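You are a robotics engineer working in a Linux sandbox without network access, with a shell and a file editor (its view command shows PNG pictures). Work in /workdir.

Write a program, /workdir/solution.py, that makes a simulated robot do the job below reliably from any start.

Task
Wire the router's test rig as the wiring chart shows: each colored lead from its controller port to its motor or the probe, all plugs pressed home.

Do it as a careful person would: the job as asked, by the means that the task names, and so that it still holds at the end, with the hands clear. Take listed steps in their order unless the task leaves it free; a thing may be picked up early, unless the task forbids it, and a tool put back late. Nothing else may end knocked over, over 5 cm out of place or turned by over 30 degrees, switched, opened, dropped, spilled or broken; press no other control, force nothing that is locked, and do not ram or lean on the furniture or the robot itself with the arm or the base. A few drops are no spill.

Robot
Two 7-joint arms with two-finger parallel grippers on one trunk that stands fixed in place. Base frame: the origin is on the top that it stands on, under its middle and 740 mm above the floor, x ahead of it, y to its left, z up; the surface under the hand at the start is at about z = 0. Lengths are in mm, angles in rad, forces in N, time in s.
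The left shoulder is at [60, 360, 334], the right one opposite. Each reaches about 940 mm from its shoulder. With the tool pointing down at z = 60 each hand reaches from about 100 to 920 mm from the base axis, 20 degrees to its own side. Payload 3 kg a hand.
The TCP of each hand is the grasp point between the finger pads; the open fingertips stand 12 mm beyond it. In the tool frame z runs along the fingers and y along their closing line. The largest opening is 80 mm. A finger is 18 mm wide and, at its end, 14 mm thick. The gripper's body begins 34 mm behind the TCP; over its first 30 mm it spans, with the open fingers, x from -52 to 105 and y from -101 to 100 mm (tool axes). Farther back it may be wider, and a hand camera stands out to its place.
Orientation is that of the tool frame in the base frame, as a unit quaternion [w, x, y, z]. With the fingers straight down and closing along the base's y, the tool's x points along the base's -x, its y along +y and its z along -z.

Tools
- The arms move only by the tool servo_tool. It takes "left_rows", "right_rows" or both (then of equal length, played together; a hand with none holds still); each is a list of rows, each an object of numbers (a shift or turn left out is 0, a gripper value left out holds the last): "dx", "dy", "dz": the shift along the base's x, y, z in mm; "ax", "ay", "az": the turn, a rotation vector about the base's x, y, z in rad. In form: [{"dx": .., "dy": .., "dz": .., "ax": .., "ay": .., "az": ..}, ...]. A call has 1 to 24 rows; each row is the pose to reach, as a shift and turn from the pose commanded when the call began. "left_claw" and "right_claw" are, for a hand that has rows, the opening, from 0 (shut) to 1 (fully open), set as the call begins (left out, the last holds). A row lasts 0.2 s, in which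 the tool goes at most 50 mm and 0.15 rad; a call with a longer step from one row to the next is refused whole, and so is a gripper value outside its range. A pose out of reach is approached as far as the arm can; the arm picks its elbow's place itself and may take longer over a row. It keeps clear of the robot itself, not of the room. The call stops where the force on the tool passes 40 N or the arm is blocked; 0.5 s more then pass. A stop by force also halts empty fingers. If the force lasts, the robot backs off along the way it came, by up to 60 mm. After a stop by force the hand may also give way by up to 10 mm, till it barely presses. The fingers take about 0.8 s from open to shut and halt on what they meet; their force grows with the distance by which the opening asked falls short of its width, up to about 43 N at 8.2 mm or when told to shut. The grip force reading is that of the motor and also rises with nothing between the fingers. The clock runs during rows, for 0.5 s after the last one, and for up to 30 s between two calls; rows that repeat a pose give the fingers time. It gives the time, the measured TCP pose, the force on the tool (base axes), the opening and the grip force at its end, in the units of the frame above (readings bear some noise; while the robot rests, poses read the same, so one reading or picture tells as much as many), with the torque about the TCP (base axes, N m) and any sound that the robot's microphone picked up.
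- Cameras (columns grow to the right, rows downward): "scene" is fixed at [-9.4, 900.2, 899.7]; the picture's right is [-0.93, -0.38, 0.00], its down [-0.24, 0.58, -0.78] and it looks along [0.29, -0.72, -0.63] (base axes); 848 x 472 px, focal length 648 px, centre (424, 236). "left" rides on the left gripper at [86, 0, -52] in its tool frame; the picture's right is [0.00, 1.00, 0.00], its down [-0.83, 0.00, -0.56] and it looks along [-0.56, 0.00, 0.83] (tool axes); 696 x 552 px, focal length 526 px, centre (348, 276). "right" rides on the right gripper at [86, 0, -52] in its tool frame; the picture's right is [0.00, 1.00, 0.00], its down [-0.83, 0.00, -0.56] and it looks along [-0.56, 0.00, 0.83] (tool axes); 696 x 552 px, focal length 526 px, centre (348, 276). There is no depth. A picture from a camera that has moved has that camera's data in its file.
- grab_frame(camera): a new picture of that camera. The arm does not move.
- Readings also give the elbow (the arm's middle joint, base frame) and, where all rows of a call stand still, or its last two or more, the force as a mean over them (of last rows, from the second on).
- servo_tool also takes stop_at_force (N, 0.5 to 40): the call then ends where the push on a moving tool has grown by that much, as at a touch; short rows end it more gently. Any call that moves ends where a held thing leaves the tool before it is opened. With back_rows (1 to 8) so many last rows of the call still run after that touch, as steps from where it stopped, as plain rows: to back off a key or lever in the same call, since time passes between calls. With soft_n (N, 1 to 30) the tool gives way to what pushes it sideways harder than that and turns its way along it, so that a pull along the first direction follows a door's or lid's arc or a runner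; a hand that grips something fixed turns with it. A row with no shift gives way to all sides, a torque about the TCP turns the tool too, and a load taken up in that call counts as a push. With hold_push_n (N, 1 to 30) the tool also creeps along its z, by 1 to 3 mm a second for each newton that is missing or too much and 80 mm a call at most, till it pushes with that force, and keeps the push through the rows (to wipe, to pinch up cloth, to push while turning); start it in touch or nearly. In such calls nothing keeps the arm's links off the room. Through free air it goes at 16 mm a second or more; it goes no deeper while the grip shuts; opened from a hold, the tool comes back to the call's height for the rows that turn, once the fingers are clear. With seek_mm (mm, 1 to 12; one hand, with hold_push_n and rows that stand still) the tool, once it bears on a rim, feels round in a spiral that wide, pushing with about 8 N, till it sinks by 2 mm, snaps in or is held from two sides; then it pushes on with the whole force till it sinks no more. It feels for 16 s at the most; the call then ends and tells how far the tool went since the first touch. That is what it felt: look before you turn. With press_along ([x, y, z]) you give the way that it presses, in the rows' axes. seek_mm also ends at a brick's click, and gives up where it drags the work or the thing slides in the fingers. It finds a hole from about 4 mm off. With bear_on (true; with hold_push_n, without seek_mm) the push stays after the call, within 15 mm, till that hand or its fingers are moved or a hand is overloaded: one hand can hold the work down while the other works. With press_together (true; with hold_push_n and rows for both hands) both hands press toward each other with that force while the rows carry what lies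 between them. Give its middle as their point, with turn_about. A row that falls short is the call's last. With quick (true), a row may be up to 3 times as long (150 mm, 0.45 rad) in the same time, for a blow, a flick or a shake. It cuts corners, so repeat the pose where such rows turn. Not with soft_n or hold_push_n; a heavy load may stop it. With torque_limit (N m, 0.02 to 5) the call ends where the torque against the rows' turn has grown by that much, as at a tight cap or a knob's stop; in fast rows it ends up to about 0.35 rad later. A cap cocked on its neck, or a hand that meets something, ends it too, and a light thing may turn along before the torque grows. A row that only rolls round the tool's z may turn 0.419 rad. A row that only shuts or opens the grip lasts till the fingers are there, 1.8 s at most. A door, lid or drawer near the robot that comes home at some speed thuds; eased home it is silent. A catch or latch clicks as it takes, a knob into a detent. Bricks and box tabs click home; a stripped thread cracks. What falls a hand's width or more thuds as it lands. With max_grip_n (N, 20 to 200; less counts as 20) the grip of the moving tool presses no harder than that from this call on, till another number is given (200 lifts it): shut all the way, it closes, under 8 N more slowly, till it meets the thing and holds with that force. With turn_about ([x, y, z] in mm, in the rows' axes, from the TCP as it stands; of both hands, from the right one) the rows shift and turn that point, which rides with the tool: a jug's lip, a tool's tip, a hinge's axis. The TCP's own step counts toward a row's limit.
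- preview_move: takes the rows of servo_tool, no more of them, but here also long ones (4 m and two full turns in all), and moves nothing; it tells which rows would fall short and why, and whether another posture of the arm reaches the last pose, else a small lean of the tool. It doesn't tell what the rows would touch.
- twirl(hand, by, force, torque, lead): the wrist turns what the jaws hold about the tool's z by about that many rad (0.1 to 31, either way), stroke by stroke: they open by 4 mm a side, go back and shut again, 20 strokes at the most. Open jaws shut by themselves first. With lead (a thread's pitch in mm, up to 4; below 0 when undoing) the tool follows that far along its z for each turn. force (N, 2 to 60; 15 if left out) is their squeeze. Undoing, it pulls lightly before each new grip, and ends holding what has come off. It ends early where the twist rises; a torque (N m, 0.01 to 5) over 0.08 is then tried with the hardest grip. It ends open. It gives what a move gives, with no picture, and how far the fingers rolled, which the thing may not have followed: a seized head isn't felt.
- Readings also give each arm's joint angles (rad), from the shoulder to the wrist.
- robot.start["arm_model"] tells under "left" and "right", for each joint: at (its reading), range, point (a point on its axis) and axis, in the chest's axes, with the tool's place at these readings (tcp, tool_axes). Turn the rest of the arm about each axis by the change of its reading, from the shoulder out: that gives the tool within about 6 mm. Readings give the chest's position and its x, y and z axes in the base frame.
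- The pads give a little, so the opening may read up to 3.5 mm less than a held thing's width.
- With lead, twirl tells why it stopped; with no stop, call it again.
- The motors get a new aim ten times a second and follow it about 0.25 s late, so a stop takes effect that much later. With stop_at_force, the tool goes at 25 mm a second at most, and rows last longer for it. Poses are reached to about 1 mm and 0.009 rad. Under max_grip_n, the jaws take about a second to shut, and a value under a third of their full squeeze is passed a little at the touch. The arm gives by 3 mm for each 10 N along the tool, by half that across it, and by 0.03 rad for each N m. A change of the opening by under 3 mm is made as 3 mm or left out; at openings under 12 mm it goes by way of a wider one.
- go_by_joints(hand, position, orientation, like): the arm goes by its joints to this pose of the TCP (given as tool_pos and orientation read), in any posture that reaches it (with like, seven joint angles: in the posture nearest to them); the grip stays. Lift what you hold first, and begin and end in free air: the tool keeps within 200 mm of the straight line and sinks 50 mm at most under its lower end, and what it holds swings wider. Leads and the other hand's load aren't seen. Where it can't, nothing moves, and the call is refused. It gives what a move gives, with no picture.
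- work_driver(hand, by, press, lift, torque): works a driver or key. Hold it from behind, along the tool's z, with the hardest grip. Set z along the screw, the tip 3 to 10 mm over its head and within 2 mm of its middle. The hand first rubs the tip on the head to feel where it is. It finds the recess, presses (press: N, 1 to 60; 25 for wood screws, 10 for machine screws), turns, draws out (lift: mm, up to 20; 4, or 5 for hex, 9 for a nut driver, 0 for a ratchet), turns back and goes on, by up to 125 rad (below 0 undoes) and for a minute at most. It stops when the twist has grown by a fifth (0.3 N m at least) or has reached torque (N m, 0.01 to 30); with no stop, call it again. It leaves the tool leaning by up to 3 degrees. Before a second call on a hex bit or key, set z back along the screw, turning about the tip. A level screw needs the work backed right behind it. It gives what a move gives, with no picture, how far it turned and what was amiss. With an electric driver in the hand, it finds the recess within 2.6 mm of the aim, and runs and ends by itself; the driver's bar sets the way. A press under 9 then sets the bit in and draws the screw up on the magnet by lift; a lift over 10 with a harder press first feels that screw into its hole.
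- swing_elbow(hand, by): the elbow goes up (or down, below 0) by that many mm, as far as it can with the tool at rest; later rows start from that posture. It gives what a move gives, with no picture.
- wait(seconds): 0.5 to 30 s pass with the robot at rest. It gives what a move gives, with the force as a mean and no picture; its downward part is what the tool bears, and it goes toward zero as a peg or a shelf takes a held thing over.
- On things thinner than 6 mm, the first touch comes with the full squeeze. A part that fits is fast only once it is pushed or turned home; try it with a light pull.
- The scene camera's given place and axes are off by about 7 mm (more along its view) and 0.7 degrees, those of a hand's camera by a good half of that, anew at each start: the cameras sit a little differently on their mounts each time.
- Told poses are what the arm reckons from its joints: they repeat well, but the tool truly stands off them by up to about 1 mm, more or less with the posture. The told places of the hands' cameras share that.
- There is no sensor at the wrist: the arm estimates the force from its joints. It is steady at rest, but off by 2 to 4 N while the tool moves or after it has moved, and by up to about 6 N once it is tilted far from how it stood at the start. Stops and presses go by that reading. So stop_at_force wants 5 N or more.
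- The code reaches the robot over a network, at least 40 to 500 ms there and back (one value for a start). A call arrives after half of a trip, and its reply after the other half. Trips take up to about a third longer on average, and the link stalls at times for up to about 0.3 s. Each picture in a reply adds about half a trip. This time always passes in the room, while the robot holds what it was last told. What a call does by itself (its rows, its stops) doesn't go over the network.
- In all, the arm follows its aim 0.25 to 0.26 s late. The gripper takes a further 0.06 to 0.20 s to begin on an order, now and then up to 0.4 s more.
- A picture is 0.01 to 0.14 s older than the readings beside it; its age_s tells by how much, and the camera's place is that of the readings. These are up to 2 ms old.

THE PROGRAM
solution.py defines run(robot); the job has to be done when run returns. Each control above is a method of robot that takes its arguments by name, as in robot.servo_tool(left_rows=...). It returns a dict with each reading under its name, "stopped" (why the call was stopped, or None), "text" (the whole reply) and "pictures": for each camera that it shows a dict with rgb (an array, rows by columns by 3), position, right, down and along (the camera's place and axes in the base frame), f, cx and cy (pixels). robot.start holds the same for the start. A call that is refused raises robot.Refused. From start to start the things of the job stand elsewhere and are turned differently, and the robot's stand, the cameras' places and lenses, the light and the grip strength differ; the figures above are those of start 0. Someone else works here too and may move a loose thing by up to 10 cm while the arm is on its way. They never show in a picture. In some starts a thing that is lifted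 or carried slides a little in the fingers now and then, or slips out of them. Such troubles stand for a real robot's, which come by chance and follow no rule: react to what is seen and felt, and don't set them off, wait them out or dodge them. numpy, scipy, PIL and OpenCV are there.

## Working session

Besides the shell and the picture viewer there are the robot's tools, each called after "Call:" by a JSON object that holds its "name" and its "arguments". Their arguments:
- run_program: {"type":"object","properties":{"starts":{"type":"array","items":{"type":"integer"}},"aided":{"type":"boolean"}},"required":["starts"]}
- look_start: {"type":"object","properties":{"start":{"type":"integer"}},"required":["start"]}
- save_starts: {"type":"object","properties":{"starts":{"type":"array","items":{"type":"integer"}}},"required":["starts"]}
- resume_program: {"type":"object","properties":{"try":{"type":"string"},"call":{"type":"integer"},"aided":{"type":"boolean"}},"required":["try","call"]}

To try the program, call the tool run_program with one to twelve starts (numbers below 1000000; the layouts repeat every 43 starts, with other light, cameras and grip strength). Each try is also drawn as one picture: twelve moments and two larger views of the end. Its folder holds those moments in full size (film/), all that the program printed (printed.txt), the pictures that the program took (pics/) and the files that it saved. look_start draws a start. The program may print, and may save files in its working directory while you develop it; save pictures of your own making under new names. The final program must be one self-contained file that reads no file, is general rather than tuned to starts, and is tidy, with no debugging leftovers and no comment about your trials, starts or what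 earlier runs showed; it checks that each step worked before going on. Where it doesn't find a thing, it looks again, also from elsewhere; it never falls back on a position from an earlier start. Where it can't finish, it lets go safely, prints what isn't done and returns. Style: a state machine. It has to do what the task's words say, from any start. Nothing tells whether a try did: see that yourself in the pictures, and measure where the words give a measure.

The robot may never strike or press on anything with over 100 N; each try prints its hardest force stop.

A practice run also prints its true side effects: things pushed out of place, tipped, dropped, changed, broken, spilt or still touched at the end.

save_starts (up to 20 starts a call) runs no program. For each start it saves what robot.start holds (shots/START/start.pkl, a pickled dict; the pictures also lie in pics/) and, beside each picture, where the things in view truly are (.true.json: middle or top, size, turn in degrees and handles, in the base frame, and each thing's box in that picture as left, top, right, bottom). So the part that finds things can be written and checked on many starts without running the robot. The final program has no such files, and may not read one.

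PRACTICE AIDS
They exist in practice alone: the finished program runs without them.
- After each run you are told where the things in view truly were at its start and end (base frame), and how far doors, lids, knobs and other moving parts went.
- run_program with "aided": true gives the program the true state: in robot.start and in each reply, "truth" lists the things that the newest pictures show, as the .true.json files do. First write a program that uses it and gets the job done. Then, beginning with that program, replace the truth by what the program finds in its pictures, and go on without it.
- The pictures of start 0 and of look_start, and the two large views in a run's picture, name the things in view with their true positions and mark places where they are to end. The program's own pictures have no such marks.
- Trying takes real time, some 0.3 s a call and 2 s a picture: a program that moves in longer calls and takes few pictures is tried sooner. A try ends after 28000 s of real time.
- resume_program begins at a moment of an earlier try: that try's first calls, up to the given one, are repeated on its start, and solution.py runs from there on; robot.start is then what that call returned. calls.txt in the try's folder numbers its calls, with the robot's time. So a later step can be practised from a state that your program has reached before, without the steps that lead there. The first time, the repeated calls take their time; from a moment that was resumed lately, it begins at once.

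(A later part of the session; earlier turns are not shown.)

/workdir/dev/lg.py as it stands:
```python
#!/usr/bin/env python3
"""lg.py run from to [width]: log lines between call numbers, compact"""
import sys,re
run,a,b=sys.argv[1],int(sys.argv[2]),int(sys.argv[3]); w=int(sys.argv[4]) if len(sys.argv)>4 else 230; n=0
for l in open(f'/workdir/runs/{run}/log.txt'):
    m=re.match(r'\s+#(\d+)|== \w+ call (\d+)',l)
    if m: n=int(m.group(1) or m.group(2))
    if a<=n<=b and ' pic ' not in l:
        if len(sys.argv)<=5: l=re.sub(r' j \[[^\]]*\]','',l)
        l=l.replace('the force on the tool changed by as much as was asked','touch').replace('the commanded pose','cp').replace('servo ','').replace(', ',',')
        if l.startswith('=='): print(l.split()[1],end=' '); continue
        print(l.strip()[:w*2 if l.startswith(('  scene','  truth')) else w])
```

```bash
cd /workdir; python3 dev/lg.py 022_start34 125 160 260 j; echo; echo; python3 dev/lg.py 022_start22 195 220 260 j
```

```text
#125 preview left hand would fall short: row 2,3,4,5,6,7,8 (row 2: joint 5,6 at its end (1 is at the shoulder); short by 30.0 mm and 0.017 rad; another posture of the arm reach
#126 t=168.0 l n=13 [326.9,197.2,80.6] F [0.1,1.1,-1.1] w 40.8 j [1.4,0.6,-0.8,2.3,-2.9,-0.6,0.7]   {'left hand out of reach,approached as far as the arm can': 'row 1 (row 1: joint 5,6 at its end (1 is at the shoulder); short by 1.0 mm and 0.07 rad)'}
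#127 t=168.8 l n=4 [326.7,198.3,80.6] F [0.1,1.4,-1.1] w 40.8 j [1.4,0.6,-0.8,2.3,-2.9,-0.6,0.7]   {'left hand out of reach,approached as far as the arm can': 'row 1 (row 1: joint 5,6 at its end (1 is at the shoulder); short by 22.0 mm and 0.105 rad)'}
#128 preview left hand would fall short: row 1,2,3,4,5,6,7,8 (row 1: joint 5,6 at its end (1 is at the shoulder); short by 1.0 mm and 0.14 rad; another posture of the arm reac
#129 preview left hand would fall short: row 1,2,3,4,5,6,7,8 (row 1: joint 5,6 at its end (1 is at the shoulder); short by 1.0 mm and 0.384 rad; another posture of the arm rea
#130 preview left hand would fall short: row 2,3,4,5,6,7,8 (row 2: joint 5,6 at its end (1 is at the shoulder); short by 30.0 mm and 0.017 rad; another posture of the arm reach
#131 t=170.1 l n=13 [325.9,198.7,80.6] F [-0.1,1.4,-0.9] w 40.8 j [1.4,0.6,-0.8,2.3,-2.9,-0.6,0.7]   {'left hand out of reach,approached as far as the arm can': 'row 1 (row 1: joint 5,6 at its end (1 is at the shoulder); short by 1.0 mm and 0.07 rad)'}
#132 t=170.9 l n=4 [325.8,199.9,80.4] F [-0.4,1.1,-1.3] w 40.8 j [1.4,0.6,-0.8,2.3,-2.9,-0.6,0.7]   {'left hand out of reach,approached as far as the arm can': 'row 1 (row 1: joint 5,6 at its end (1 is at the shoulder); short by 22.0 mm and 0.105 rad)'}
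scene r(342,-426 h-93 s0.9) b(399,109 h85 s0.9) y(312,-309 h-48 s0.8) g(165,429 h86 s0.5) b(375,-505 h-89 s0.4 EDGE) r(455,179 h80 s1.0)  filled 00101000
truth g(168,428,8 h86 t90) g(458,-4,47 h0 t88) y(457,-107,46 h-3 t89) y(309,-308,8 h-50 t90) r(455,177,8 h80 t90) r(341,-426,8 h-94 t90) b(401,109,8 h86 t90) b(374,-505,8 h-89 t90)
GIVE_UP #133 preview left hand would fall short: row 1,2,3,4,5,6,7,8 (row 1: joint 5,6 at its end (1 is at the shoulder); short by 1.0 mm and 0.175 rad; another posture of the arm rea
#134 preview left hand would fall short: row 1,2,3,4,5,6,7,8 (row 1: joint 5,6 at its end (1 is at the shoulder); short by 2.0 mm and 0.401 rad; another posture of the arm rea
#135 preview left hand would fall short: row 2,3,4,5,6,7,8 (row 2: joint 5,6 at its end (1 is at the shoulder); short by 30.0 mm and 0.017 rad; another posture of the arm reach
#136 t=172.2 l n=13 [325.0,199.5,80.3] F [-0.5,1.5,-1.2] w 40.8 j [1.4,0.6,-0.8,2.3,-2.9,-0.6,0.7]   {'left hand out of reach,approached as far as the arm can': 'row 1 (row 1: joint 5,6 at its end (1 is at the shoulder); short by 1.0 mm and 0.087 rad)'}
#137 t=173.0 l n=4 [324.7,200.4,81.1] F [-0.8,1.8,-0.6] w 40.8 j [1.4,0.6,-0.8,2.3,-2.9,-0.6,0.7]   {'left hand out of reach,approached as far as the arm can': 'row 1 (row 1: joint 5,6 at its end (1 is at the shoulder); short by 22.0 mm and 0.105 rad)'}
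#138 preview left hand would fall short: row 1,2,3,4,5,6,7,8 (row 1: joint 5,6 at its end (1 is at the shoulder); short by 1.0 mm and 0.14 rad; another posture of the arm reac
#139 preview left hand would fall short: row 1,2,3,4,5,6,7,8 (row 1: joint 5,6 at its end (1 is at the shoulder); short by 1.0 mm and 0.384 rad; another posture of the arm rea
#140 preview left hand would fall short: row 2,3,4,5,6,7,8 (row 2: joint 5,6 at its end (1 is at the shoulder); short by 30.0 mm and 0.017 rad; another posture of the arm reach
#141 t=174.3 l n=13 [324.4,201.1,80.8] F [-1.0,1.8,0.2] w 40.8 j [1.4,0.6,-0.8,2.3,-2.9,-0.6,0.7]   {'left hand out of reach,approached as far as the arm can': 'row 1 (row 1: joint 5,6 at its end (1 is at the shoulder); short by 1.0 mm and 0.07 rad)'}
#142 t=175.1 l n=4 [323.2,201.8,80.7] F [-1.1,1.5,0.2] w 40.8 j [1.4,0.6,-0.8,2.3,-2.9,-0.6,0.7]   {'left hand out of reach,approached as far as the arm can': 'row 1 (row 1: joint 5,6 at its end (1 is at the shoulder); short by 22.0 mm and 0.105 rad)'}
#143 preview left hand would fall short: row 1,2,3,4,5,6,7,8 (row 1: joint 5,6 at its end (1 is at the shoulder); short by 1.0 mm and 0.175 rad; another posture of the arm rea
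#144 preview left hand would fall short: row 1,2,3,4,5,6,7,8 (row 1: joint 5,6 at its end (1 is at the shoulder); short by 2.0 mm and 0.401 rad; another posture of the arm rea
#145 preview left hand would fall short: row 2,3,4,5,6,7,8 (row 2: joint 5,6 at its end (1 is at the shoulder); short by 30.0 mm and 0.017 rad; another posture of the arm reach
#146 t=176.4 l n=13 [323.3,201.8,80.7] F [-1.1,1.5,0.1] w 40.8 j [1.4,0.6,-0.8,2.3,-2.9,-0.6,0.7]   {'left hand out of reach,approached as far as the arm can': 'row 1 (row 1: joint 5,6 at its end (1 is at the shoulder); short by 1.0 mm and 0.087 rad)'}
#147 t=177.2 l n=4 [323.0,202.9,80.6] F [-1.0,0.9,-0.2] w 40.8 j [1.4,0.6,-0.8,2.4,-2.9,-0.6,0.7]   {'left hand out of reach,approached as far as the arm can': 'row 1 (row 1: joint 5,6 at its end (1 is at the shoulder); short by 22.0 mm and 0.105 rad)'}
#148 preview left hand would fall short: row 1,2,3,4,5,6,7,8 (row 1: joint 5,6 at its end (1 is at the shoulder); short by 1.0 mm and 0.175 rad; another posture of the arm rea
#149 preview left hand would fall short: row 1,2,3,4,5,6,7,8 (row 1: joint 5,6 at its end (1 is at the shoulder); short by 3.0 mm and 0.401 rad; another posture of the arm rea
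#150 preview left hand would fall short: row 2,3,4,5,6,7,8 (row 2: joint 5,6 at its end (1 is at the shoulder); short by 30.0 mm and 0.017 rad; another posture of the arm reach
#151 t=178.5 l n=13 [323.1,204.0,80.6] F [-0.5,1.4,-0.7] w 40.8 j [1.4,0.6,-0.8,2.4,-2.9,-0.6,0.7]   {'left hand out of reach,approached as far as the arm can': 'row 1 (row 1: joint 5,6 at its end (1 is at the shoulder); short by 1.0 mm and 0.087 rad)'}
#152 t=179.3 l n=4 [322.4,204.4,81.2] F [0.1,1.4,-0.7] w 40.8 j [1.4,0.6,-0.8,2.4,-2.9,-0.6,0.7]   {'left hand out of reach,approached as far as the arm can': 'row 1 (row 1: joint 5,6 at its end (1 is at the shoulder); short by 22.0 mm and 0.105 rad)'}
TRAIL  yS+ bE gS+ rE | t=179.3 real 327


#195 preview right hand would fall short: row 2,3,4,5 (row 2: the arm would meet the other arm; short by 30.0 mm and 0.0 rad; another posture of the arm reaches the last pose)
#196 preview right hand would fall short: row 2,3,4,5 (row 2: the arm would meet the other arm; short by 30.0 mm and 0.0 rad; another posture of the arm reaches the last pose)
#197 preview right hand would fall short: row 2,3,4,5 (row 2: the arm would meet the other arm; short by 30.0 mm and 0.0 rad; another posture of the arm reaches the last pose)
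#198 t=266.4 r n=20 [430.8,305.2,102.7] F [-2.9,-1.1,1.0] w 31.2 j [0.8,1.0,0.4,1.3,-0.6,1.0,-1.8]   {'right hand out of reach,approached as far as the arm can': 'row 2 (row 2: the arm would meet the other arm; short by 30.0 mm and 0.0 rad)'}
#199 t=267.1 r n=3 [430.8,305.2,102.7] F [-2.9,-1.2,1.0] w 31.2 j [0.8,1.0,0.4,1.3,-0.6,1.0,-1.8]   {'right hand out of reach,approached as far as the arm can': 'row 1 (row 1: the arm would meet the other arm; short by 22.0 mm and 0.0 rad)'}
#200 preview right hand would fall short: row 2,3,4,5 (row 2: the arm would meet the other arm; short by 30.0 mm and 0.0 rad; another posture of the arm reaches the last pose)
#201 preview right hand would fall short: row 2,3,4,5 (row 2: the arm would meet the other arm; short by 30.0 mm and 0.0 rad; another posture of the arm reaches the last pose)
#202 preview right hand would fall short: row 2,3,4,5 (row 2: the arm would meet the other arm; short by 30.0 mm and 0.0 rad; another posture of the arm reaches the last pose)
#203 t=268.2 r n=20 [430.8,305.2,102.6] F [-2.9,-1.1,1.0] w 31.2 j [0.8,1.0,0.4,1.3,-0.6,1.0,-1.8]   {'right hand out of reach,approached as far as the arm can': 'row 2 (row 2: the arm would meet the other arm; short by 30.0 mm and 0.0 rad)'}
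#204 t=269.0 r n=3 [430.8,305.2,102.6] F [-2.9,-1.1,1.0] w 31.2 j [0.8,1.0,0.4,1.3,-0.6,1.0,-1.8]   {'right hand out of reach,approached as far as the arm can': 'row 1 (row 1: the arm would meet the other arm; short by 22.0 mm and 0.0 rad)'}
#205 preview right hand would fall short: row 2,3,4,5 (row 2: the arm would meet the other arm; short by 30.0 mm and 0.0 rad; another posture of the arm reaches the last pose)
#206 preview right hand would fall short: row 2,3,4,5 (row 2: the arm would meet the other arm; short by 30.0 mm and 0.0 rad; another posture of the arm reaches the last pose)
#207 preview right hand would fall short: row 2,3,4,5 (row 2: the arm would meet the other arm; short by 30.0 mm and 0.0 rad; another posture of the arm reaches the last pose)
#208 t=270.1 r n=20 [430.8,305.2,102.7] F [-2.9,-1.2,1.0] w 31.2 j [0.8,1.0,0.4,1.3,-0.6,1.0,-1.8]   {'right hand out of reach,approached as far as the arm can': 'row 2 (row 2: the arm would meet the other arm; short by 30.0 mm and 0.0 rad)'}
#209 t=270.9 r n=3 [430.8,305.2,102.7] F [-2.9,-1.1,1.1] w 31.2 j [0.8,1.0,0.4,1.3,-0.6,1.0,-1.8]   {'right hand out of reach,approached as far as the arm can': 'row 1 (row 1: the arm would meet the other arm; short by 22.0 mm and 0.0 rad)'}
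#210 preview right hand would fall short: row 2,3,4,5 (row 2: the arm would meet the other arm; short by 30.0 mm and 0.0 rad; another posture of the arm reaches the last pose)
#211 preview right hand would fall short: row 2,3,4,5 (row 2: the arm would meet the other arm; short by 30.0 mm and 0.0 rad; another posture of the arm reaches the last pose)
#212 preview right hand would fall short: row 2,3,4,5 (row 2: the arm would meet the other arm; short by 30.0 mm and 0.0 rad; another posture of the arm reaches the last pose)
#213 t=272.0 r n=20 [430.8,305.2,102.7] F [-2.9,-1.2,1.1] w 31.2 j [0.8,1.0,0.4,1.3,-0.6,1.0,-1.8]   {'right hand out of reach,approached as far as the arm can': 'row 2 (row 2: the arm would meet the other arm; short by 30.0 mm and 0.0 rad)'}
#214 t=272.8 r n=3 [430.8,305.2,102.7] F [-2.9,-1.1,1.0] w 31.2 j [0.8,1.0,0.4,1.3,-0.6,1.0,-1.8]   {'right hand out of reach,approached as far as the arm can': 'row 1 (row 1: the arm would meet the other arm; short by 22.0 mm and 0.0 rad)'}
TRAIL  yS+ bE bS+ gE ?@115 gS+ rE gS+ | t=272.8 real 508
```

View /workdir/runs/022_start34/film.png

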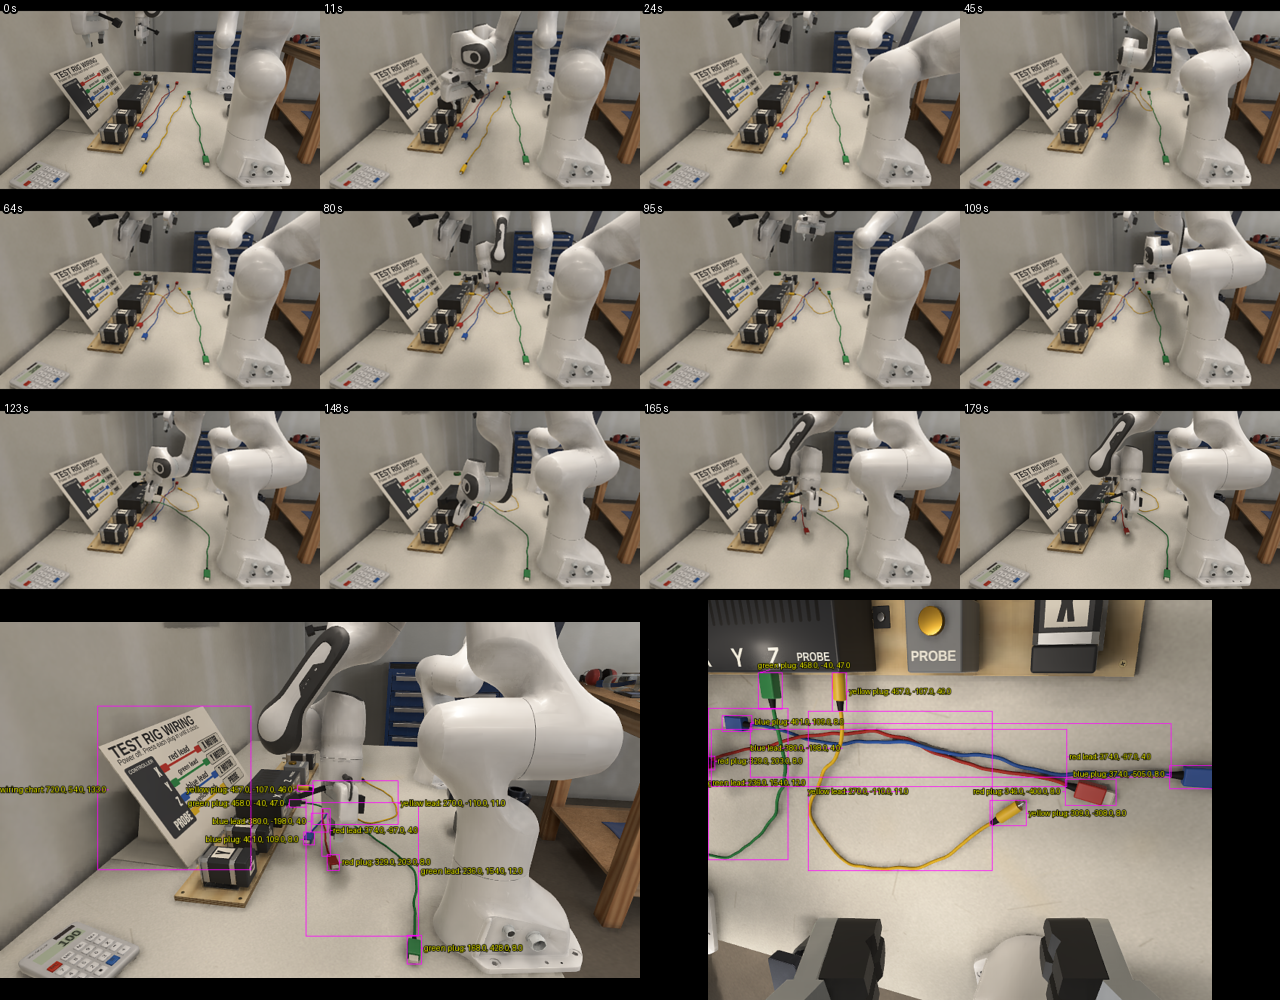

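```bash
cd /workdir; python3 dev/lg.py 022_start34 92 115 250 j | cut -c1-260; echo; echo; python3 dev/lg.py 022_start22 160 186 250 j | cut -c1-260
```

```text
#92 preview right hand would fall short: row 9,10,11,12,13,14,15 (row 9: joint 2,7 at its end (1 is at the shoulder); short by 3.0 mm and 2.374 rad; another posture of the arm
#93 preview right hand would fall short: row 4,5,6,7,8,9,10,11,12,13,14,15 (row 4: joint 2,7 at its end (1 is at the shoulder); short by 34.0 mm and 2.199 rad; another po
#94 preview right hand would fall short: row 9,10,11,12,13,14,15 (row 9: joint 2,7 at its end (1 is at the shoulder); short by 3.0 mm and 2.374 rad; another posture of the arm
#95 preview right hand would fall short: row 9,10,11,12,13,14,15,16 (row 9: joint 2,7 at its end (1 is at the shoulder); short by 3.0 mm and 2.374 rad; another posture of the
#96 preview right hand would fall short: row 4,5,6,7,8,9,10,11,12,13,14,15,16 (row 4: joint 2,7 at its end (1 is at the shoulder); short by 34.0 mm and 2.199 rad; anothe
#97 preview right hand would fall short: row 9,10,11,12,13,14,15,16 (row 9: joint 2,7 at its end (1 is at the shoulder); short by 3.0 mm and 2.374 rad; another posture of the
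cpu 4.5
grasp ENDS left r(454.6,177.9,7.5 h88 p-0.00 r0.00 s0.94) [447.15 178.16  22.61] lean 0.28 cost 39 -> the controller's X port
INSPECT #100 t=146.0 l n=15 [387.5,178.3,85.1] F [-0.8,1.3,-2.2] w 41.2 j [1.5,0.2,-1.1,2.9,-0.6,-0.1,-2.1]
grasp ENDS left r(455.2,179.2,8.0 h88 p-0.00 r0.00 s0.96) [447.76 179.46  23.14] lean 0.28 cost 39 -> the controller's X port r(455,177,8 h80 t90) r(341,-426,8 h-94 t90)
GRASP #102 t=148.3 l n=5 [447.6,180.4,39.0] F [-0.8,1.5,-1.6] w 41.2 j [0.9,0.4,-0.6,2.7,-0.5,-0.2,-2.2]
#103 t=150.2 l n=6 [448.4,178.5,23.4] F [-1.7,1.4,-1.3] w 41.2 j [1.0,0.5,-0.6,2.7,-0.5,-0.3,-2.2] {'stop_at_force': 6}
#104 t=151.2 l n=1 [448.3,178.6,23.4] F [-1.4,1.2,-1.1] w 30.8 j [1.0,0.5,-0.6,2.7,-0.5,-0.3,-2.2]
SET_DOWN #105 t=152.3 l n=2 [447.9,178.6,69.5] F [-1.2,0.9,-3.0] w 30.8 j [1.0,0.3,-0.6,2.7,-0.6,-0.1,-2.2]
#108 t=156.4 l n=10 [320.9,201.3,69.7] F [-0.2,0.6,-1.3] w 30.8 j [1.1,0.1,-0.7,2.9,-1.6,0.2,-0.8]
#109 t=157.5 l n=2 [321.4,200.8,32.4] F [-1.3,1.1,-1.3] w 30.8 j [1.1,0.3,-0.6,2.7,-2.0,0.0,-0.3]
#110 t=159.3 l n=4 [321.3,201.4,23.3] F [-1.2,1.4,-0.1] w 30.8 j [1.0,0.3,-0.5,2.7,-2.1,0.1,-0.2] {'stop_at_force': 6} stopped in row 4 (left hand): touch; cp now li
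RELEASE #111 t=160.3 l n=1 [321.3,201.5,23.2] F [-1.0,1.2,-0.7] w 40.8 j [1.0,0.3,-0.5,2.7,-2.1,0.1,-0.2]
SURVEY #112 t=162.0 l n=3 [320.9,201.6,80.3] F [-0.4,2.2,-1.5] w 40.8 j [1.8,0.4,-1.3,2.7,-2.3,-0.2,0.1]
#113 preview left hand would fall short: row 1,2,3,4,5,6,7,8 (row 1: joint 5,6 at its end (1 is at the shoulder); short by 3.0 mm and 0.105 rad; another posture of the arm rea
#114 preview left hand would fall short: row 1,2,3,4,5,6,7,8 (row 1: joint 6 at its end (1 is at the shoulder); short by 26.0 mm and 0.175 rad; another posture of the arm reach
#115 preview left hand would fall short: row 5,6,7,8 (row 5: joint 5,6 at its end (1 is at the shoulder); short by 66.0 mm and 0.122 rad; another posture of the arm reaches the la


#160 t=240.2 r n=3 [273.1,210.9,85.2] F [1.4,1.6,0.4] w 31.2 j [0.7,0.6,0.5,2.1,-0.8,0.5,-1.9]
grasp SIDES right g(275.9,214.8,7.5 h32 p-0.00 r0.00 s0.96) [273.4  213.19  16.  ] lean 0.20 cost 22 -> the Y motor g(275,214,8 h33 t90) g(458,-4,46 h0 t89)
GRASP #162 t=242.1 r n=4 [273.9,213.2,32.2] F [-0.1,-1.3,2.1] w 31.2 j [0.8,0.7,0.4,2.0,-0.9,0.5,-1.8]
#163 t=244.1 r n=7 [272.5,213.3,15.5] F [-1.5,-2.0,1.0] w 31.2 j [0.8,0.7,0.4,2.0,-0.9,0.4,-1.8] {'stop_at_force': 6}
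#164 t=245.2 r n=1 [272.5,213.3,15.6] F [-1.6,-1.9,1.0] w 19.1 j [0.8,0.7,0.4,2.0,-0.9,0.4,-1.8]
CARRY #165 t=246.4 r n=3 [272.9,213.1,80.6] F [-1.5,0.6,-0.6] w 19.1 j [0.7,0.6,0.5,2.0,-0.8,0.5,-1.9]
#167 t=248.6 r n=8 [401.3,304.3,80.2] F [-1.9,-1.3,-0.3] w 19.1 j [0.9,0.9,0.4,1.4,-0.6,0.9,-1.7]
MEASURE #168 t=249.5 r n=2 [401.6,304.1,54.3] F [-0.1,-1.3,1.9] w 19.1 j [0.9,1.0,0.3,1.3,-0.6,0.8,-1.7]
held g(405.5,304.2,45.3 h0 p-0.03 r0.01 s0.90) in tool [ 2.02 -0.1   9.58] was [2.05 0.59 8.57] g(405,304,46 h0 t90) g(458,-4,46 h0 t89)
INSERT #170 t=250.7 r n=2 [438.7,303.6,55.3] F [-2.3,-1.2,-0.6] w 19.1 j [0.8,1.0,0.4,1.2,-0.6,0.9,-1.7]
#171 t=251.8 r n=3 [444.3,303.7,54.4] F [-3.0,0.2,-0.8] w 19.1 j [0.8,1.1,0.4,1.2,-0.6,0.9,-1.8] {'stop_at_force': 9}
#172 t=255.6 r n=2 [455.4,305.0,55.1] F [-2.0,-3.2,-1.0] w 19.1 j [0.8,1.1,0.4,1.1,-0.6,0.9,-1.8] {'hold_push_n': 24,'seek_mm': 5} stopped in row 2 (right hand): it sank and bears again,or is held from two sides; cp is now t {'the right tool went sin
depth 9.3
RELEASE #173 t=256.6 r n=1 [455.4,305.0,55.1] F [-1.7,-2.9,-1.2] w 31.2 j [0.8,1.1,0.4,1.1,-0.6,0.9,-1.8]
#174 t=257.7 r n=3 [435.5,304.7,80.4] F [-0.2,-0.2,-1.5] w 31.2 j [0.8,1.0,0.4,1.2,-0.6,0.9,-1.8]
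SURVEY #175 preview right hand would fall short: row 2,3,4,5 (row 2: the arm would meet the other arm; short by 14.0 mm and 0.0 rad; another posture of the arm reaches the last pose)
#176 preview right hand would fall short: row 2,3,4,5 (row 2: the arm would meet the other arm; short by 14.0 mm and 0.0 rad; another posture of the arm reaches the last pose)
#177 preview right hand would fall short: row 2,3,4,5 (row 2: the arm would meet the other arm; short by 14.0 mm and 0.0 rad; another posture of the arm reaches the last pose)
#178 t=258.9 r n=20 [430.8,305.0,101.8] F [-3.4,-0.8,1.2] w 31.2 j [0.8,1.0,0.4,1.3,-0.6,1.0,-1.8]   {'right hand out of reach,approached as far as the arm can': 'row 2 (row 2: the arm would meet the other arm; short by 14.0 mm and 0.0 rad)'}
#179 t=259.6 r n=3 [430.7,305.2,102.7] F [-2.9,-1.2,1.1] w 31.2 j [0.8,1.0,0.4,1.3,-0.6,1.0,-1.8]   {'right hand out of reach,approached as far as the arm can': 'row 1 (row 1: the arm would meet the other arm; short by 23.0 mm and 0.0 rad)'}
#180 preview right hand would fall short: row 2,3,4,5 (row 2: the arm would meet the other arm; short by 30.0 mm and 0.0 rad; another posture of the arm reaches the last pose)
#181 preview right hand would fall short: row 2,3,4,5 (row 2: the arm would meet the other arm; short by 30.0 mm and 0.0 rad; another posture of the arm reaches the last pose)
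#182 preview right hand would fall short: row 2,3,4,5 (row 2: the arm would meet the other arm; short by 30.0 mm and 0.0 rad; another posture of the arm reaches the last pose)
#183 t=260.7 r n=20 [430.8,305.2,102.6] F [-2.9,-1.1,1.1] w 31.2 j [0.8,1.0,0.4,1.3,-0.6,1.0,-1.8]   {'right hand out of reach,approached as far as the arm can': 'row 2 (row 2: the arm would meet the other arm; short by 30.0 mm and 0.0 rad)'}
#184 t=261.5 r n=3 [430.7,305.2,102.7] F [-2.9,-1.1,1.1] w 31.2 j [0.8,1.0,0.4,1.3,-0.6,1.0,-1.8]   {'right hand out of reach,approached as far as the arm can': 'row 1 (row 1: the arm would meet the other arm; short by 22.0 mm and 0.0 rad)'}
#185 preview right hand would fall short: row 2,3,4,5 (row 2: the arm would meet the other arm; short by 30.0 mm and 0.0 rad; another posture of the arm reaches the last pose)
#186 preview right hand would fall short: row 2,3,4,5 (row 2: the arm would meet the other arm; short by 30.0 mm and 0.0 rad; another posture of the arm reaches the last pose)
```

```bash
cd /workdir; grep -E "^  (scene|truth|grasp|FAILED|cpu)|^==" runs/022_start0/log.txt | grep -vE "== (CARRY|MEASURE|INSERT|RELEASE|GRASP|INSPECT|SET_DOWN)" | grep -v "^  scene" | cut -c1-240 | awk '/^== PLAN/{printf "%s ", $4; next} /^== SURVEY/{next} /^  grasp/{ if (g++%2==1) next; print substr($0,9,110); next} {print}'; python3 dev/lg.py 022_start0 66 74 200 j | cut -c1-220
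```

```text
== LOCATE_RIG call 0
  truth g(225,205,8 h95 t90) g(282,-405,8 h-84 t90) y(249,248,7 h104 t90) y(181,-342,7 h-110 t90) r(332,123,8 h87 t90) r(441,-448,8 h-107 t90) b(454,250,8 h84 t90) b(387,-359,8 h-86 t90)
23 SIDES left r(332.6,127.4,7.5 h87 p-0.00 r0.00 s0.77) [332.47 124.41  16.  ] lean 0.20 cost 2 -> the controller
  truth g(225,205,8 h95 t90) g(282,-405,8 h-84 t90) y(249,248,7 h104 t90) y(181,-342,7 h-110 t90) r(458,48,47 h0 t88) r(442,-448,8 h-102 t90) b(454,250,8 h84 t90) b(387,-359,8 h-86 t90)
44   cpu 6.3
ENDS right b(386.8,-358.6,7.5 h-86 p-0.00 r0.00 s0.91) [ 381.7  -358.94   23.47] lean 0.13 cost 36 -> the cont
  FAILED in GRASP
  truth g(225,205,8 h95 t90) g(282,-405,8 h-84 t90) y(249,248,7 h104 t90) y(181,-342,7 h-110 t90) r(458,48,47 h0 t88) r(442,-448,8 h-102 t90) b(454,250,8 h84 t90) b(387,-359,8 h-86 t90)
78 ENDS right g(283.6,-404.9,7.5 h-84 p-0.00 r0.00 s0.94) [ 291.02 -404.19   22.61] lean 0.28 cost 36 -> the cont
  truth g(239,52,8 h99 t90) y(250,249,8 h104 t90) y(182,-343,8 h-114 t90) r(458,48,47 h0 t88) r(442,-448,8 h-102 t90) b(454,250,8 h84 t90) b(387,-359,8 h-86 t90)
== SEARCH call 99
  cpu 6.3
  truth g(239,52,8 h99 t90) g(338,-555,8 h-78 t90) y(250,249,8 h104 t90) y(182,-343,8 h-114 t90) r(458,48,47 h0 t88) r(442,-448,8 h-102 t90) b(454,250,8 h84 t90) b(387,-359,8 h-86 t90)
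106 SIDES right g(338.7,-555.5,7.5 h-77 p-0.00 r0.00 s0.95) [ 338.07 -552.55   16.  ] lean 0.20 cost 5 -> the cont
  truth g(221,85,10 h169 t90) g(458,-4,47 h0 t88) y(249,249,8 h104 t90) y(181,-343,8 h-111 t90) r(458,48,47 h0 t88) r(442,-448,8 h-102 t90) b(454,250,8 h84 t90) b(387,-359,8 h-86 t90)
128   cpu 26.4
CABLE left y(249.2,248.0,6.2 h108 p0.07 r-0.08 s0.82) [272.22 150.09  13.5 ] lean 0.00 cost 67 -> the controll
== DRAG call 271
  truth g(221,85,10 h147 t90) g(458,-4,47 h0 t88) y(325,190,8 h108 t90) y(162,-377,8 h-116 t90) r(458,48,47 h0 t88) r(442,-448,8 h-102 t90) b(454,250,8 h84 t90) b(387,-359,8 h-86 t90)
280 SIDES left y(324.8,190.7,7.5 h104 p-0.00 r0.00 s0.78) [325.54 187.76  16.  ] lean 0.20 cost 3 -> the controlle
  truth g(221,85,10 h119 t90) g(458,-4,47 h0 t88) y(458,-108,46 h0 t90) y(88,-473,8 h-168 t90) r(458,48,47 h0 t88) r(442,-448,8 h-102 t90) b(454,250,8 h84 t90) b(387,-359,8 h-86 t90)
301   cpu 4.5
ENDS right b(387.0,-359.1,7.5 h-84 p-0.00 r0.00 s0.82) [ 381.88 -359.57   23.47] lean 0.13 cost 61 -> the cont
  truth g(221,85,10 h119 t90) g(458,-4,47 h0 t88) y(458,-108,46 h0 t90) y(88,-473,8 h-168 t90) r(458,48,47 h0 t88) r(449,-458,8 h-91 t90) b(454,243,8 h83 t90) b(350,-361,8 h-99 t90)
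338 SIDES right b(351.0,-360.9,7.5 h-99 p-0.00 r0.00 s0.87) [ 351.41 -357.89   16.  ] lean 0.20 cost 6 -> the cont
  FAILED in GRASP
  truth g(221,85,10 h119 t90) g(458,-4,47 h0 t88) y(458,-108,46 h0 t90) y(88,-473,8 h-168 t90) r(458,48,47 h0 t88) r(449,-458,8 h-91 t90) b(454,243,8 h83 t90) b(350,-361,8 h-99 t90)
349 SIDES right b(351.3,-360.7,7.5 h-99 p-0.00 r0.00 s0.84) [ 351.81 -357.79   16.  ] lean 0.20 cost 31 -> the con
  truth g(221,85,10 h105 t90) g(458,-4,47 h0 t88) y(458,-108,46 h0 t90) y(88,-476,8 h-161 t90) r(458,48,47 h0 t88) r(450,-460,8 h-85 t90) b(416,248,8 h-74 t90) b(458,-56,47 h0 t88)
371 SIDES right r(451.0,-460.1,7.5 h-85 p-0.00 r0.00 s0.97) [ 450.74 -457.06   16.  ] lean 0.20 cost 3 -> the X mo
  truth g(221,85,10 h104 t90) g(458,-4,47 h0 t88) y(458,-108,46 h0 t90) y(88,-476,8 h-161 t90) r(458,48,47 h0 t88) r(458,-365,46 h0 t89) b(416,248,8 h-74 t90) b(458,-56,47 h0 t88)
393 ENDS left g(222.1,88.2,9.8 h72 p-0.00 r0.00 s0.78 EDGE) [229.06  86.01  27.53] lean -0.55 cost 35 -> the Y mot
  FAILED in GRASP
  truth g(221,86,10 h119 t90) g(458,-4,47 h0 t88) y(458,-108,46 h0 t90) y(88,-476,8 h-161 t90) r(458,48,47 h0 t88) r(458,-365,46 h0 t89) b(416,248,8 h-74 t90) b(458,-56,47 h0 t88)
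406 ENDS left b(415.3,247.6,7.5 h104 p-0.00 r0.00 s0.82) [410.36 246.36  23.47] lean 0.13 cost 39 -> the Z motor 
  truth g(221,86,10 h119 t90) g(458,-4,47 h0 t88) y(458,-108,46 h0 t90) y(88,-476,8 h-161 t90) r(458,48,47 h0 t88) r(458,-365,46 h0 t89) b(327,223,8 h-49 t90) b(458,-56,47 h0 t88)
425 SIDES left b(326.7,222.3,7.5 h129 p-0.00 r0.00 s0.93) [328.62 219.96  16.  ] lean 0.20 cost 6 -> the Z motor 
  truth g(221,86,10 h119 t90) g(458,-4,47 h0 t88) y(458,-108,46 h0 t90) y(88,-476,8 h-161 t90) r(458,48,47 h0 t88) r(458,-365,46 h0 t89) b(458,180,47 h-180 t88) b(458,-56,47 h0 t88)
450 ENDS right g(221.9,89.2,9.8 h75 p-0.00 r0.00 s0.80 EDGE) [206.83  93.31  20.31] lean 0.82 cost 42 -> the Y mot
  truth g(233,98,10 h124 t90) g(458,-4,47 h0 t88) y(458,-108,46 h0 t90) y(88,-476,8 h-161 t90) r(458,48,46 h0 t91) r(458,-365,46 h0 t89) b(458,180,47 h-180 t88) b(458,-56,47 h0 t88)
470 ENDS right g(234.3,101.1,9.8 h67 p-0.00 r0.00 s0.82 EDGE) [240.99  98.25  27.53] lean -0.55 cost 72 -> the Y m
  truth g(254,100,9 h66 t90) g(458,-4,47 h0 t88) y(458,-108,46 h0 t90) y(88,-476,8 h-161 t90) r(458,48,46 h0 t91) r(458,-365,46 h0 t89) b(458,180,47 h-180 t88) b(458,-56,47 h0 t88)
489 SIDES left g(253.9,98.9,7.5 h64 p-0.00 r0.00 s0.86) [252.6   96.22  16.  ] lean 0.20 cost 3 -> the Y motor 
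  truth g(402,303,46 h0 t90) g(458,-4,47 h0 t89) y(458,-108,46 h0 t90) y(88,-476,8 h-161 t90) r(458,48,46 h0 t91) r(458,-365,46 h0 t89) b(458,180,47 h-180 t88) b(458,-56,47 h0 t88)
== GIVE_UP call 526
#66 preview right hand would fall short: row 16 (row 16: joint 4,7 at its end (1 is at the shoulder); short by 54.0 mm and 0.035 rad; another posture of the arm reaches the last pos
#67 preview right hand would fall short: row 15 (row 15: joint 7 at its end (1 is at the shoulder); short by 17.0 mm and 0.122 rad; another posture of the arm reaches the last pose)
#68 preview right hand would fall short: row 16 (row 16: joint 4,7 at its end (1 is at the shoulder); short by 54.0 mm and 0.035 rad; another posture of the arm reaches the last pos
#69 preview right hand would fall short: row 15 (row 15: joint 7 at its end (1 is at the shoulder); short by 0.0 mm and 0.192 rad; another posture of the arm reaches the last pose)
cpu 6.3
grasp ENDS right b(386.8,-358.6,7.5 h-86 p-0.00 r0.00 s0.91) [ 381.7  -358.94   23.47] lean 0.13 cost 36 -> the controller's Z port
INSPECT #72 t=82.6 r n=13 [381.3,-358.9,85.3] F [0.3,0.7,-0.4] w 41.1 j [1.0,-0.0,-1.0,3.0,0.1,-0.0,-3.3]
grasp ENDS right b(387.4,-360.1,8.0 h-86 p-0.00 r0.00 s0.96) [ 382.28 -360.48   23.96] lean 0.13 cost 36 -> the controller's Z port b(454,250,8 h84 t90) b(387,-359,8 h-86 t90)
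GRASP #74 t=84.9 r n=3 [382.0,-360.5,85.5] F [0.6,1.0,-0.5] w 41.1 j [1.0,-0.0,-1.0,3.0,0.1,-0.0,-3.3]   {'right hand out of reach,approached as far as the arm can': 'row 2 (row 2: joint 4 at its end (1 is 
FAILED in GRASP
RELEASE SURVEY 
```

View /workdir/runs/022_start0/film.png

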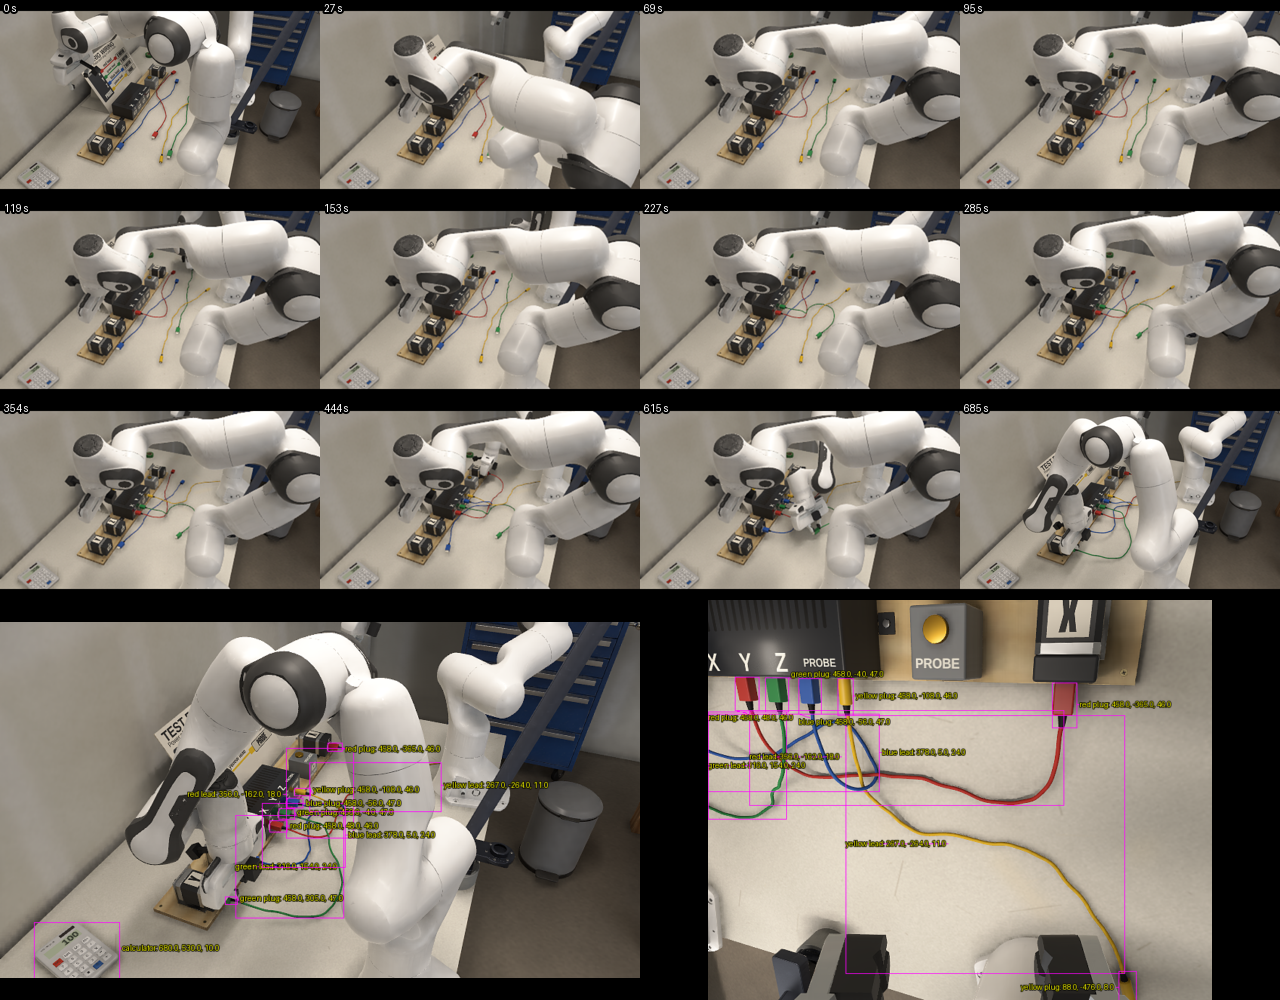

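```bash
cd /workdir; python3 dev/lg.py 022_start0 492 512 250 j | cut -c1-250; python3 dev/lg.py 022_start0 342 344 250 j | cut -c1-250;  python3 dev/lg.py 022_start0 398 400 250 j | cut -c1-250; grep -c preview runs/022_start0/calls.txt; grep -i -B0 "passed\|40 N" runs/022_start0/log.txt | cut -c1-300
```

```text
#492 t=636.9 l n=18 [252.8,95.7,84.9] F [0.4,-0.8,0.6] w 31.2 j [-0.5,-0.5,1.8,2.8,0.8,0.5,-1.5]
grasp SIDES left g(254.2,101.2,8.4 h67 p-0.00 r0.00 s0.96) [253.    98.47  16.9 ] lean 0.20 cost 3 -> the Y motor g(254,100,9 h66 t90) g(458,-4,47 h0 t88)
GRASP #494 t=639.2 l n=4 [253.1,98.8,33.2] F [-0.3,-0.2,2.7] w 31.2 j [-0.9,-0.5,2.2,2.8,1.0,0.4,-1.6]
#495 t=641.4 l n=7 [253.5,97.8,16.4] F [-0.1,-0.5,1.4] w 31.2 j [-1.0,-0.6,2.3,2.7,1.1,0.3,-1.7] {'stop_at_force': 6}
#496 t=642.5 l n=1 [253.4,97.8,16.5] F [-0.2,-0.4,1.5] w 19.5 j [-1.0,-0.6,2.3,2.7,1.1,0.3,-1.7]
CARRY #497 t=644.0 l n=3 [253.0,98.3,80.2] F [0.5,0.3,-0.3] w 19.2 j [-0.5,-0.5,1.8,2.8,0.8,0.5,-1.5]
#499 t=648.5 l n=16 [400.4,304.9,79.1] F [-0.9,0.1,-2.4] w 19.2 j [-2.6,-0.1,2.8,3.0,0.2,-0.1,-3.1]
MEASURE #500 t=650.1 l n=2 [399.2,303.0,54.6] F [0.3,0.1,0.1] w 19.2 j [-2.7,-0.2,2.9,3.0,-0.1,-0.2,-2.8]
held g(403.1,302.5,45.4 h1 p-0.01 r0.05 s0.90) in tool [2.  0.4 9.8] was [ 1.77 -0.75  8.51] g(402,303,46 h0 t90) g(458,-4,47 h0 t89)
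INSERT #502 t=653.1 l n=2 [435.9,306.3,55.5] F [1.5,0.1,0.3] w 19.2 j [-2.4,-0.5,2.3,2.6,-1.6,-0.4,-1.5]
#503 t=654.7 l n=4 [443.6,305.2,55.6] F [1.6,0.6,0.4] w 19.2 j [-2.4,-0.5,2.3,2.5,-1.7,-0.4,-1.4] {'stop_at_force': 9}
#504 t=658.8 l n=2 [455.6,305.4,55.7] F [-0.8,0.2,0.5] w 19.2 j [-2.3,-0.6,2.2,2.4,-1.8,-0.5,-1.3] {'hold_push_n': 24,'seek_mm': 5} stopped in row 2 (left hand): it sank and bears again,or is held from two sides; cp is now th {'the left tool went sin
depth 10.9
RELEASE #505 t=660.0 l n=1 [455.6,305.4,55.7] F [0.8,0.3,1.3] w 31.2 j [-2.3,-0.6,2.2,2.4,-1.8,-0.5,-1.3]
#506 t=661.3 l n=3 [436.0,305.0,80.2] F [1.5,2.6,0.9] w 31.2 j [-2.3,-0.5,2.2,2.5,-1.9,-0.5,-1.1]
SURVEY #507 preview left hand would fall short: row 2,3,4,5,6,7,8 (row 2: joint 3,5,6 at its end (1 is at the shoulder); short by 8.0 mm and 0.017 rad; another posture of the arm rea
#508 preview left hand would fall short: row 1,2,3,4,5,6,7,8 (row 1: joint 3,5,6 at its end (1 is at the shoulder); short by 5.0 mm and 0.175 rad; another posture of the arm
#509 preview left hand would fall short: row 5,6,7,8 (row 5: joint 5,6 at its end (1 is at the shoulder); short by 58.0 mm and 0.087 rad; another posture of the arm reaches the la
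#510 t=663.7 l n=11 [429.8,305.3,109.0] F [1.5,-1.0,-0.5] w 31.2 j [-2.8,-0.4,2.8,2.2,-2.8,-0.6,-0.2]   {'left hand out of reach,approached as far as the arm can': 'row 2 (row 2: joint 3,5,6 at its end (1 is at the shoulder); short by 8.0 mm and 0.01
#511 t=664.7 l n=3 [428.9,305.7,109.4] F [0.4,-1.7,-0.5] w 31.2 j [-2.8,-0.4,2.8,2.2,-2.9,-0.6,-0.2]   {'left hand out of reach,approached as far as the arm can': 'row 1 (row 1: joint 3,5,6 at its end (1 is at the shoulder); short by 20.0 mm and 0.08
#512 preview left hand would fall short: row 2,3,4,5,6,7,8 (row 2: joint 3,5,6 at its end (1 is at the shoulder); short by 29.0 mm and 0.035 rad; another posture of the arm re
#342 t=363.9 r n=2 [351.4,-357.4,85.8] F [-0.1,-0.7,1.3] w 31.7 j [-0.8,-0.1,0.9,3.0,-0.4,0.3,-1.0]
grasp SIDES right b(349.6,-362.1,8.5 h-99 p-0.00 r0.00 s0.94) [ 350.07 -359.18   17.  ] lean 0.20 cost 6 -> the controller's Z port b(454,243,8 h83 t90) b(350,-361,8 h-99 t90)
GRASP #344 t=366.4 r n=4 [350.1,-358.9,84.8] F [0.2,0.2,0.6] w 31.7 j [-0.7,-0.1,0.7,3.0,-0.5,0.3,-0.9]  stopped in row 3 (right hand): the arm was blocked (arm near the robot's body); cp is now the
FAILED in GRASP
RELEASE SURVEY 
#398 t=470.6 l n=7 [227.6,83.6,42.9] F [-0.5,-1.1,0.1] w 41.3 j [0.1,0.4,0.7,2.6,0.0,0.7,-2.6]
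#399 t=472.5 l n=6 [229.2,83.4,28.4] F [1.0,-0.2,1.4] w 41.3 j [0.1,0.4,0.7,2.6,-0.0,0.7,-2.6] {'stop_at_force': 6}
#400 t=473.5 l n=1 [229.8,83.8,28.0] F [-0.7,-0.3,1.3] w 36.4 j [0.1,0.4,0.7,2.6,-0.0,0.7,-2.6]  stopped in row 1 (left hand): the force on the tool passed its limit at 40 N (the readings are from after the
FAILED in GRASP
RELEASE 
266
   #400 servo t=473.5 l n=1 [229.8, 83.8, 28.0] F [-0.7, -0.3, 1.3] w 36.4 j [0.1, 0.4, 0.7, 2.6, -0.0, 0.7, -2.6]  stopped in row 1 (left hand): the force on the tool passed its limit at 40 N (the readings are from after the  
```

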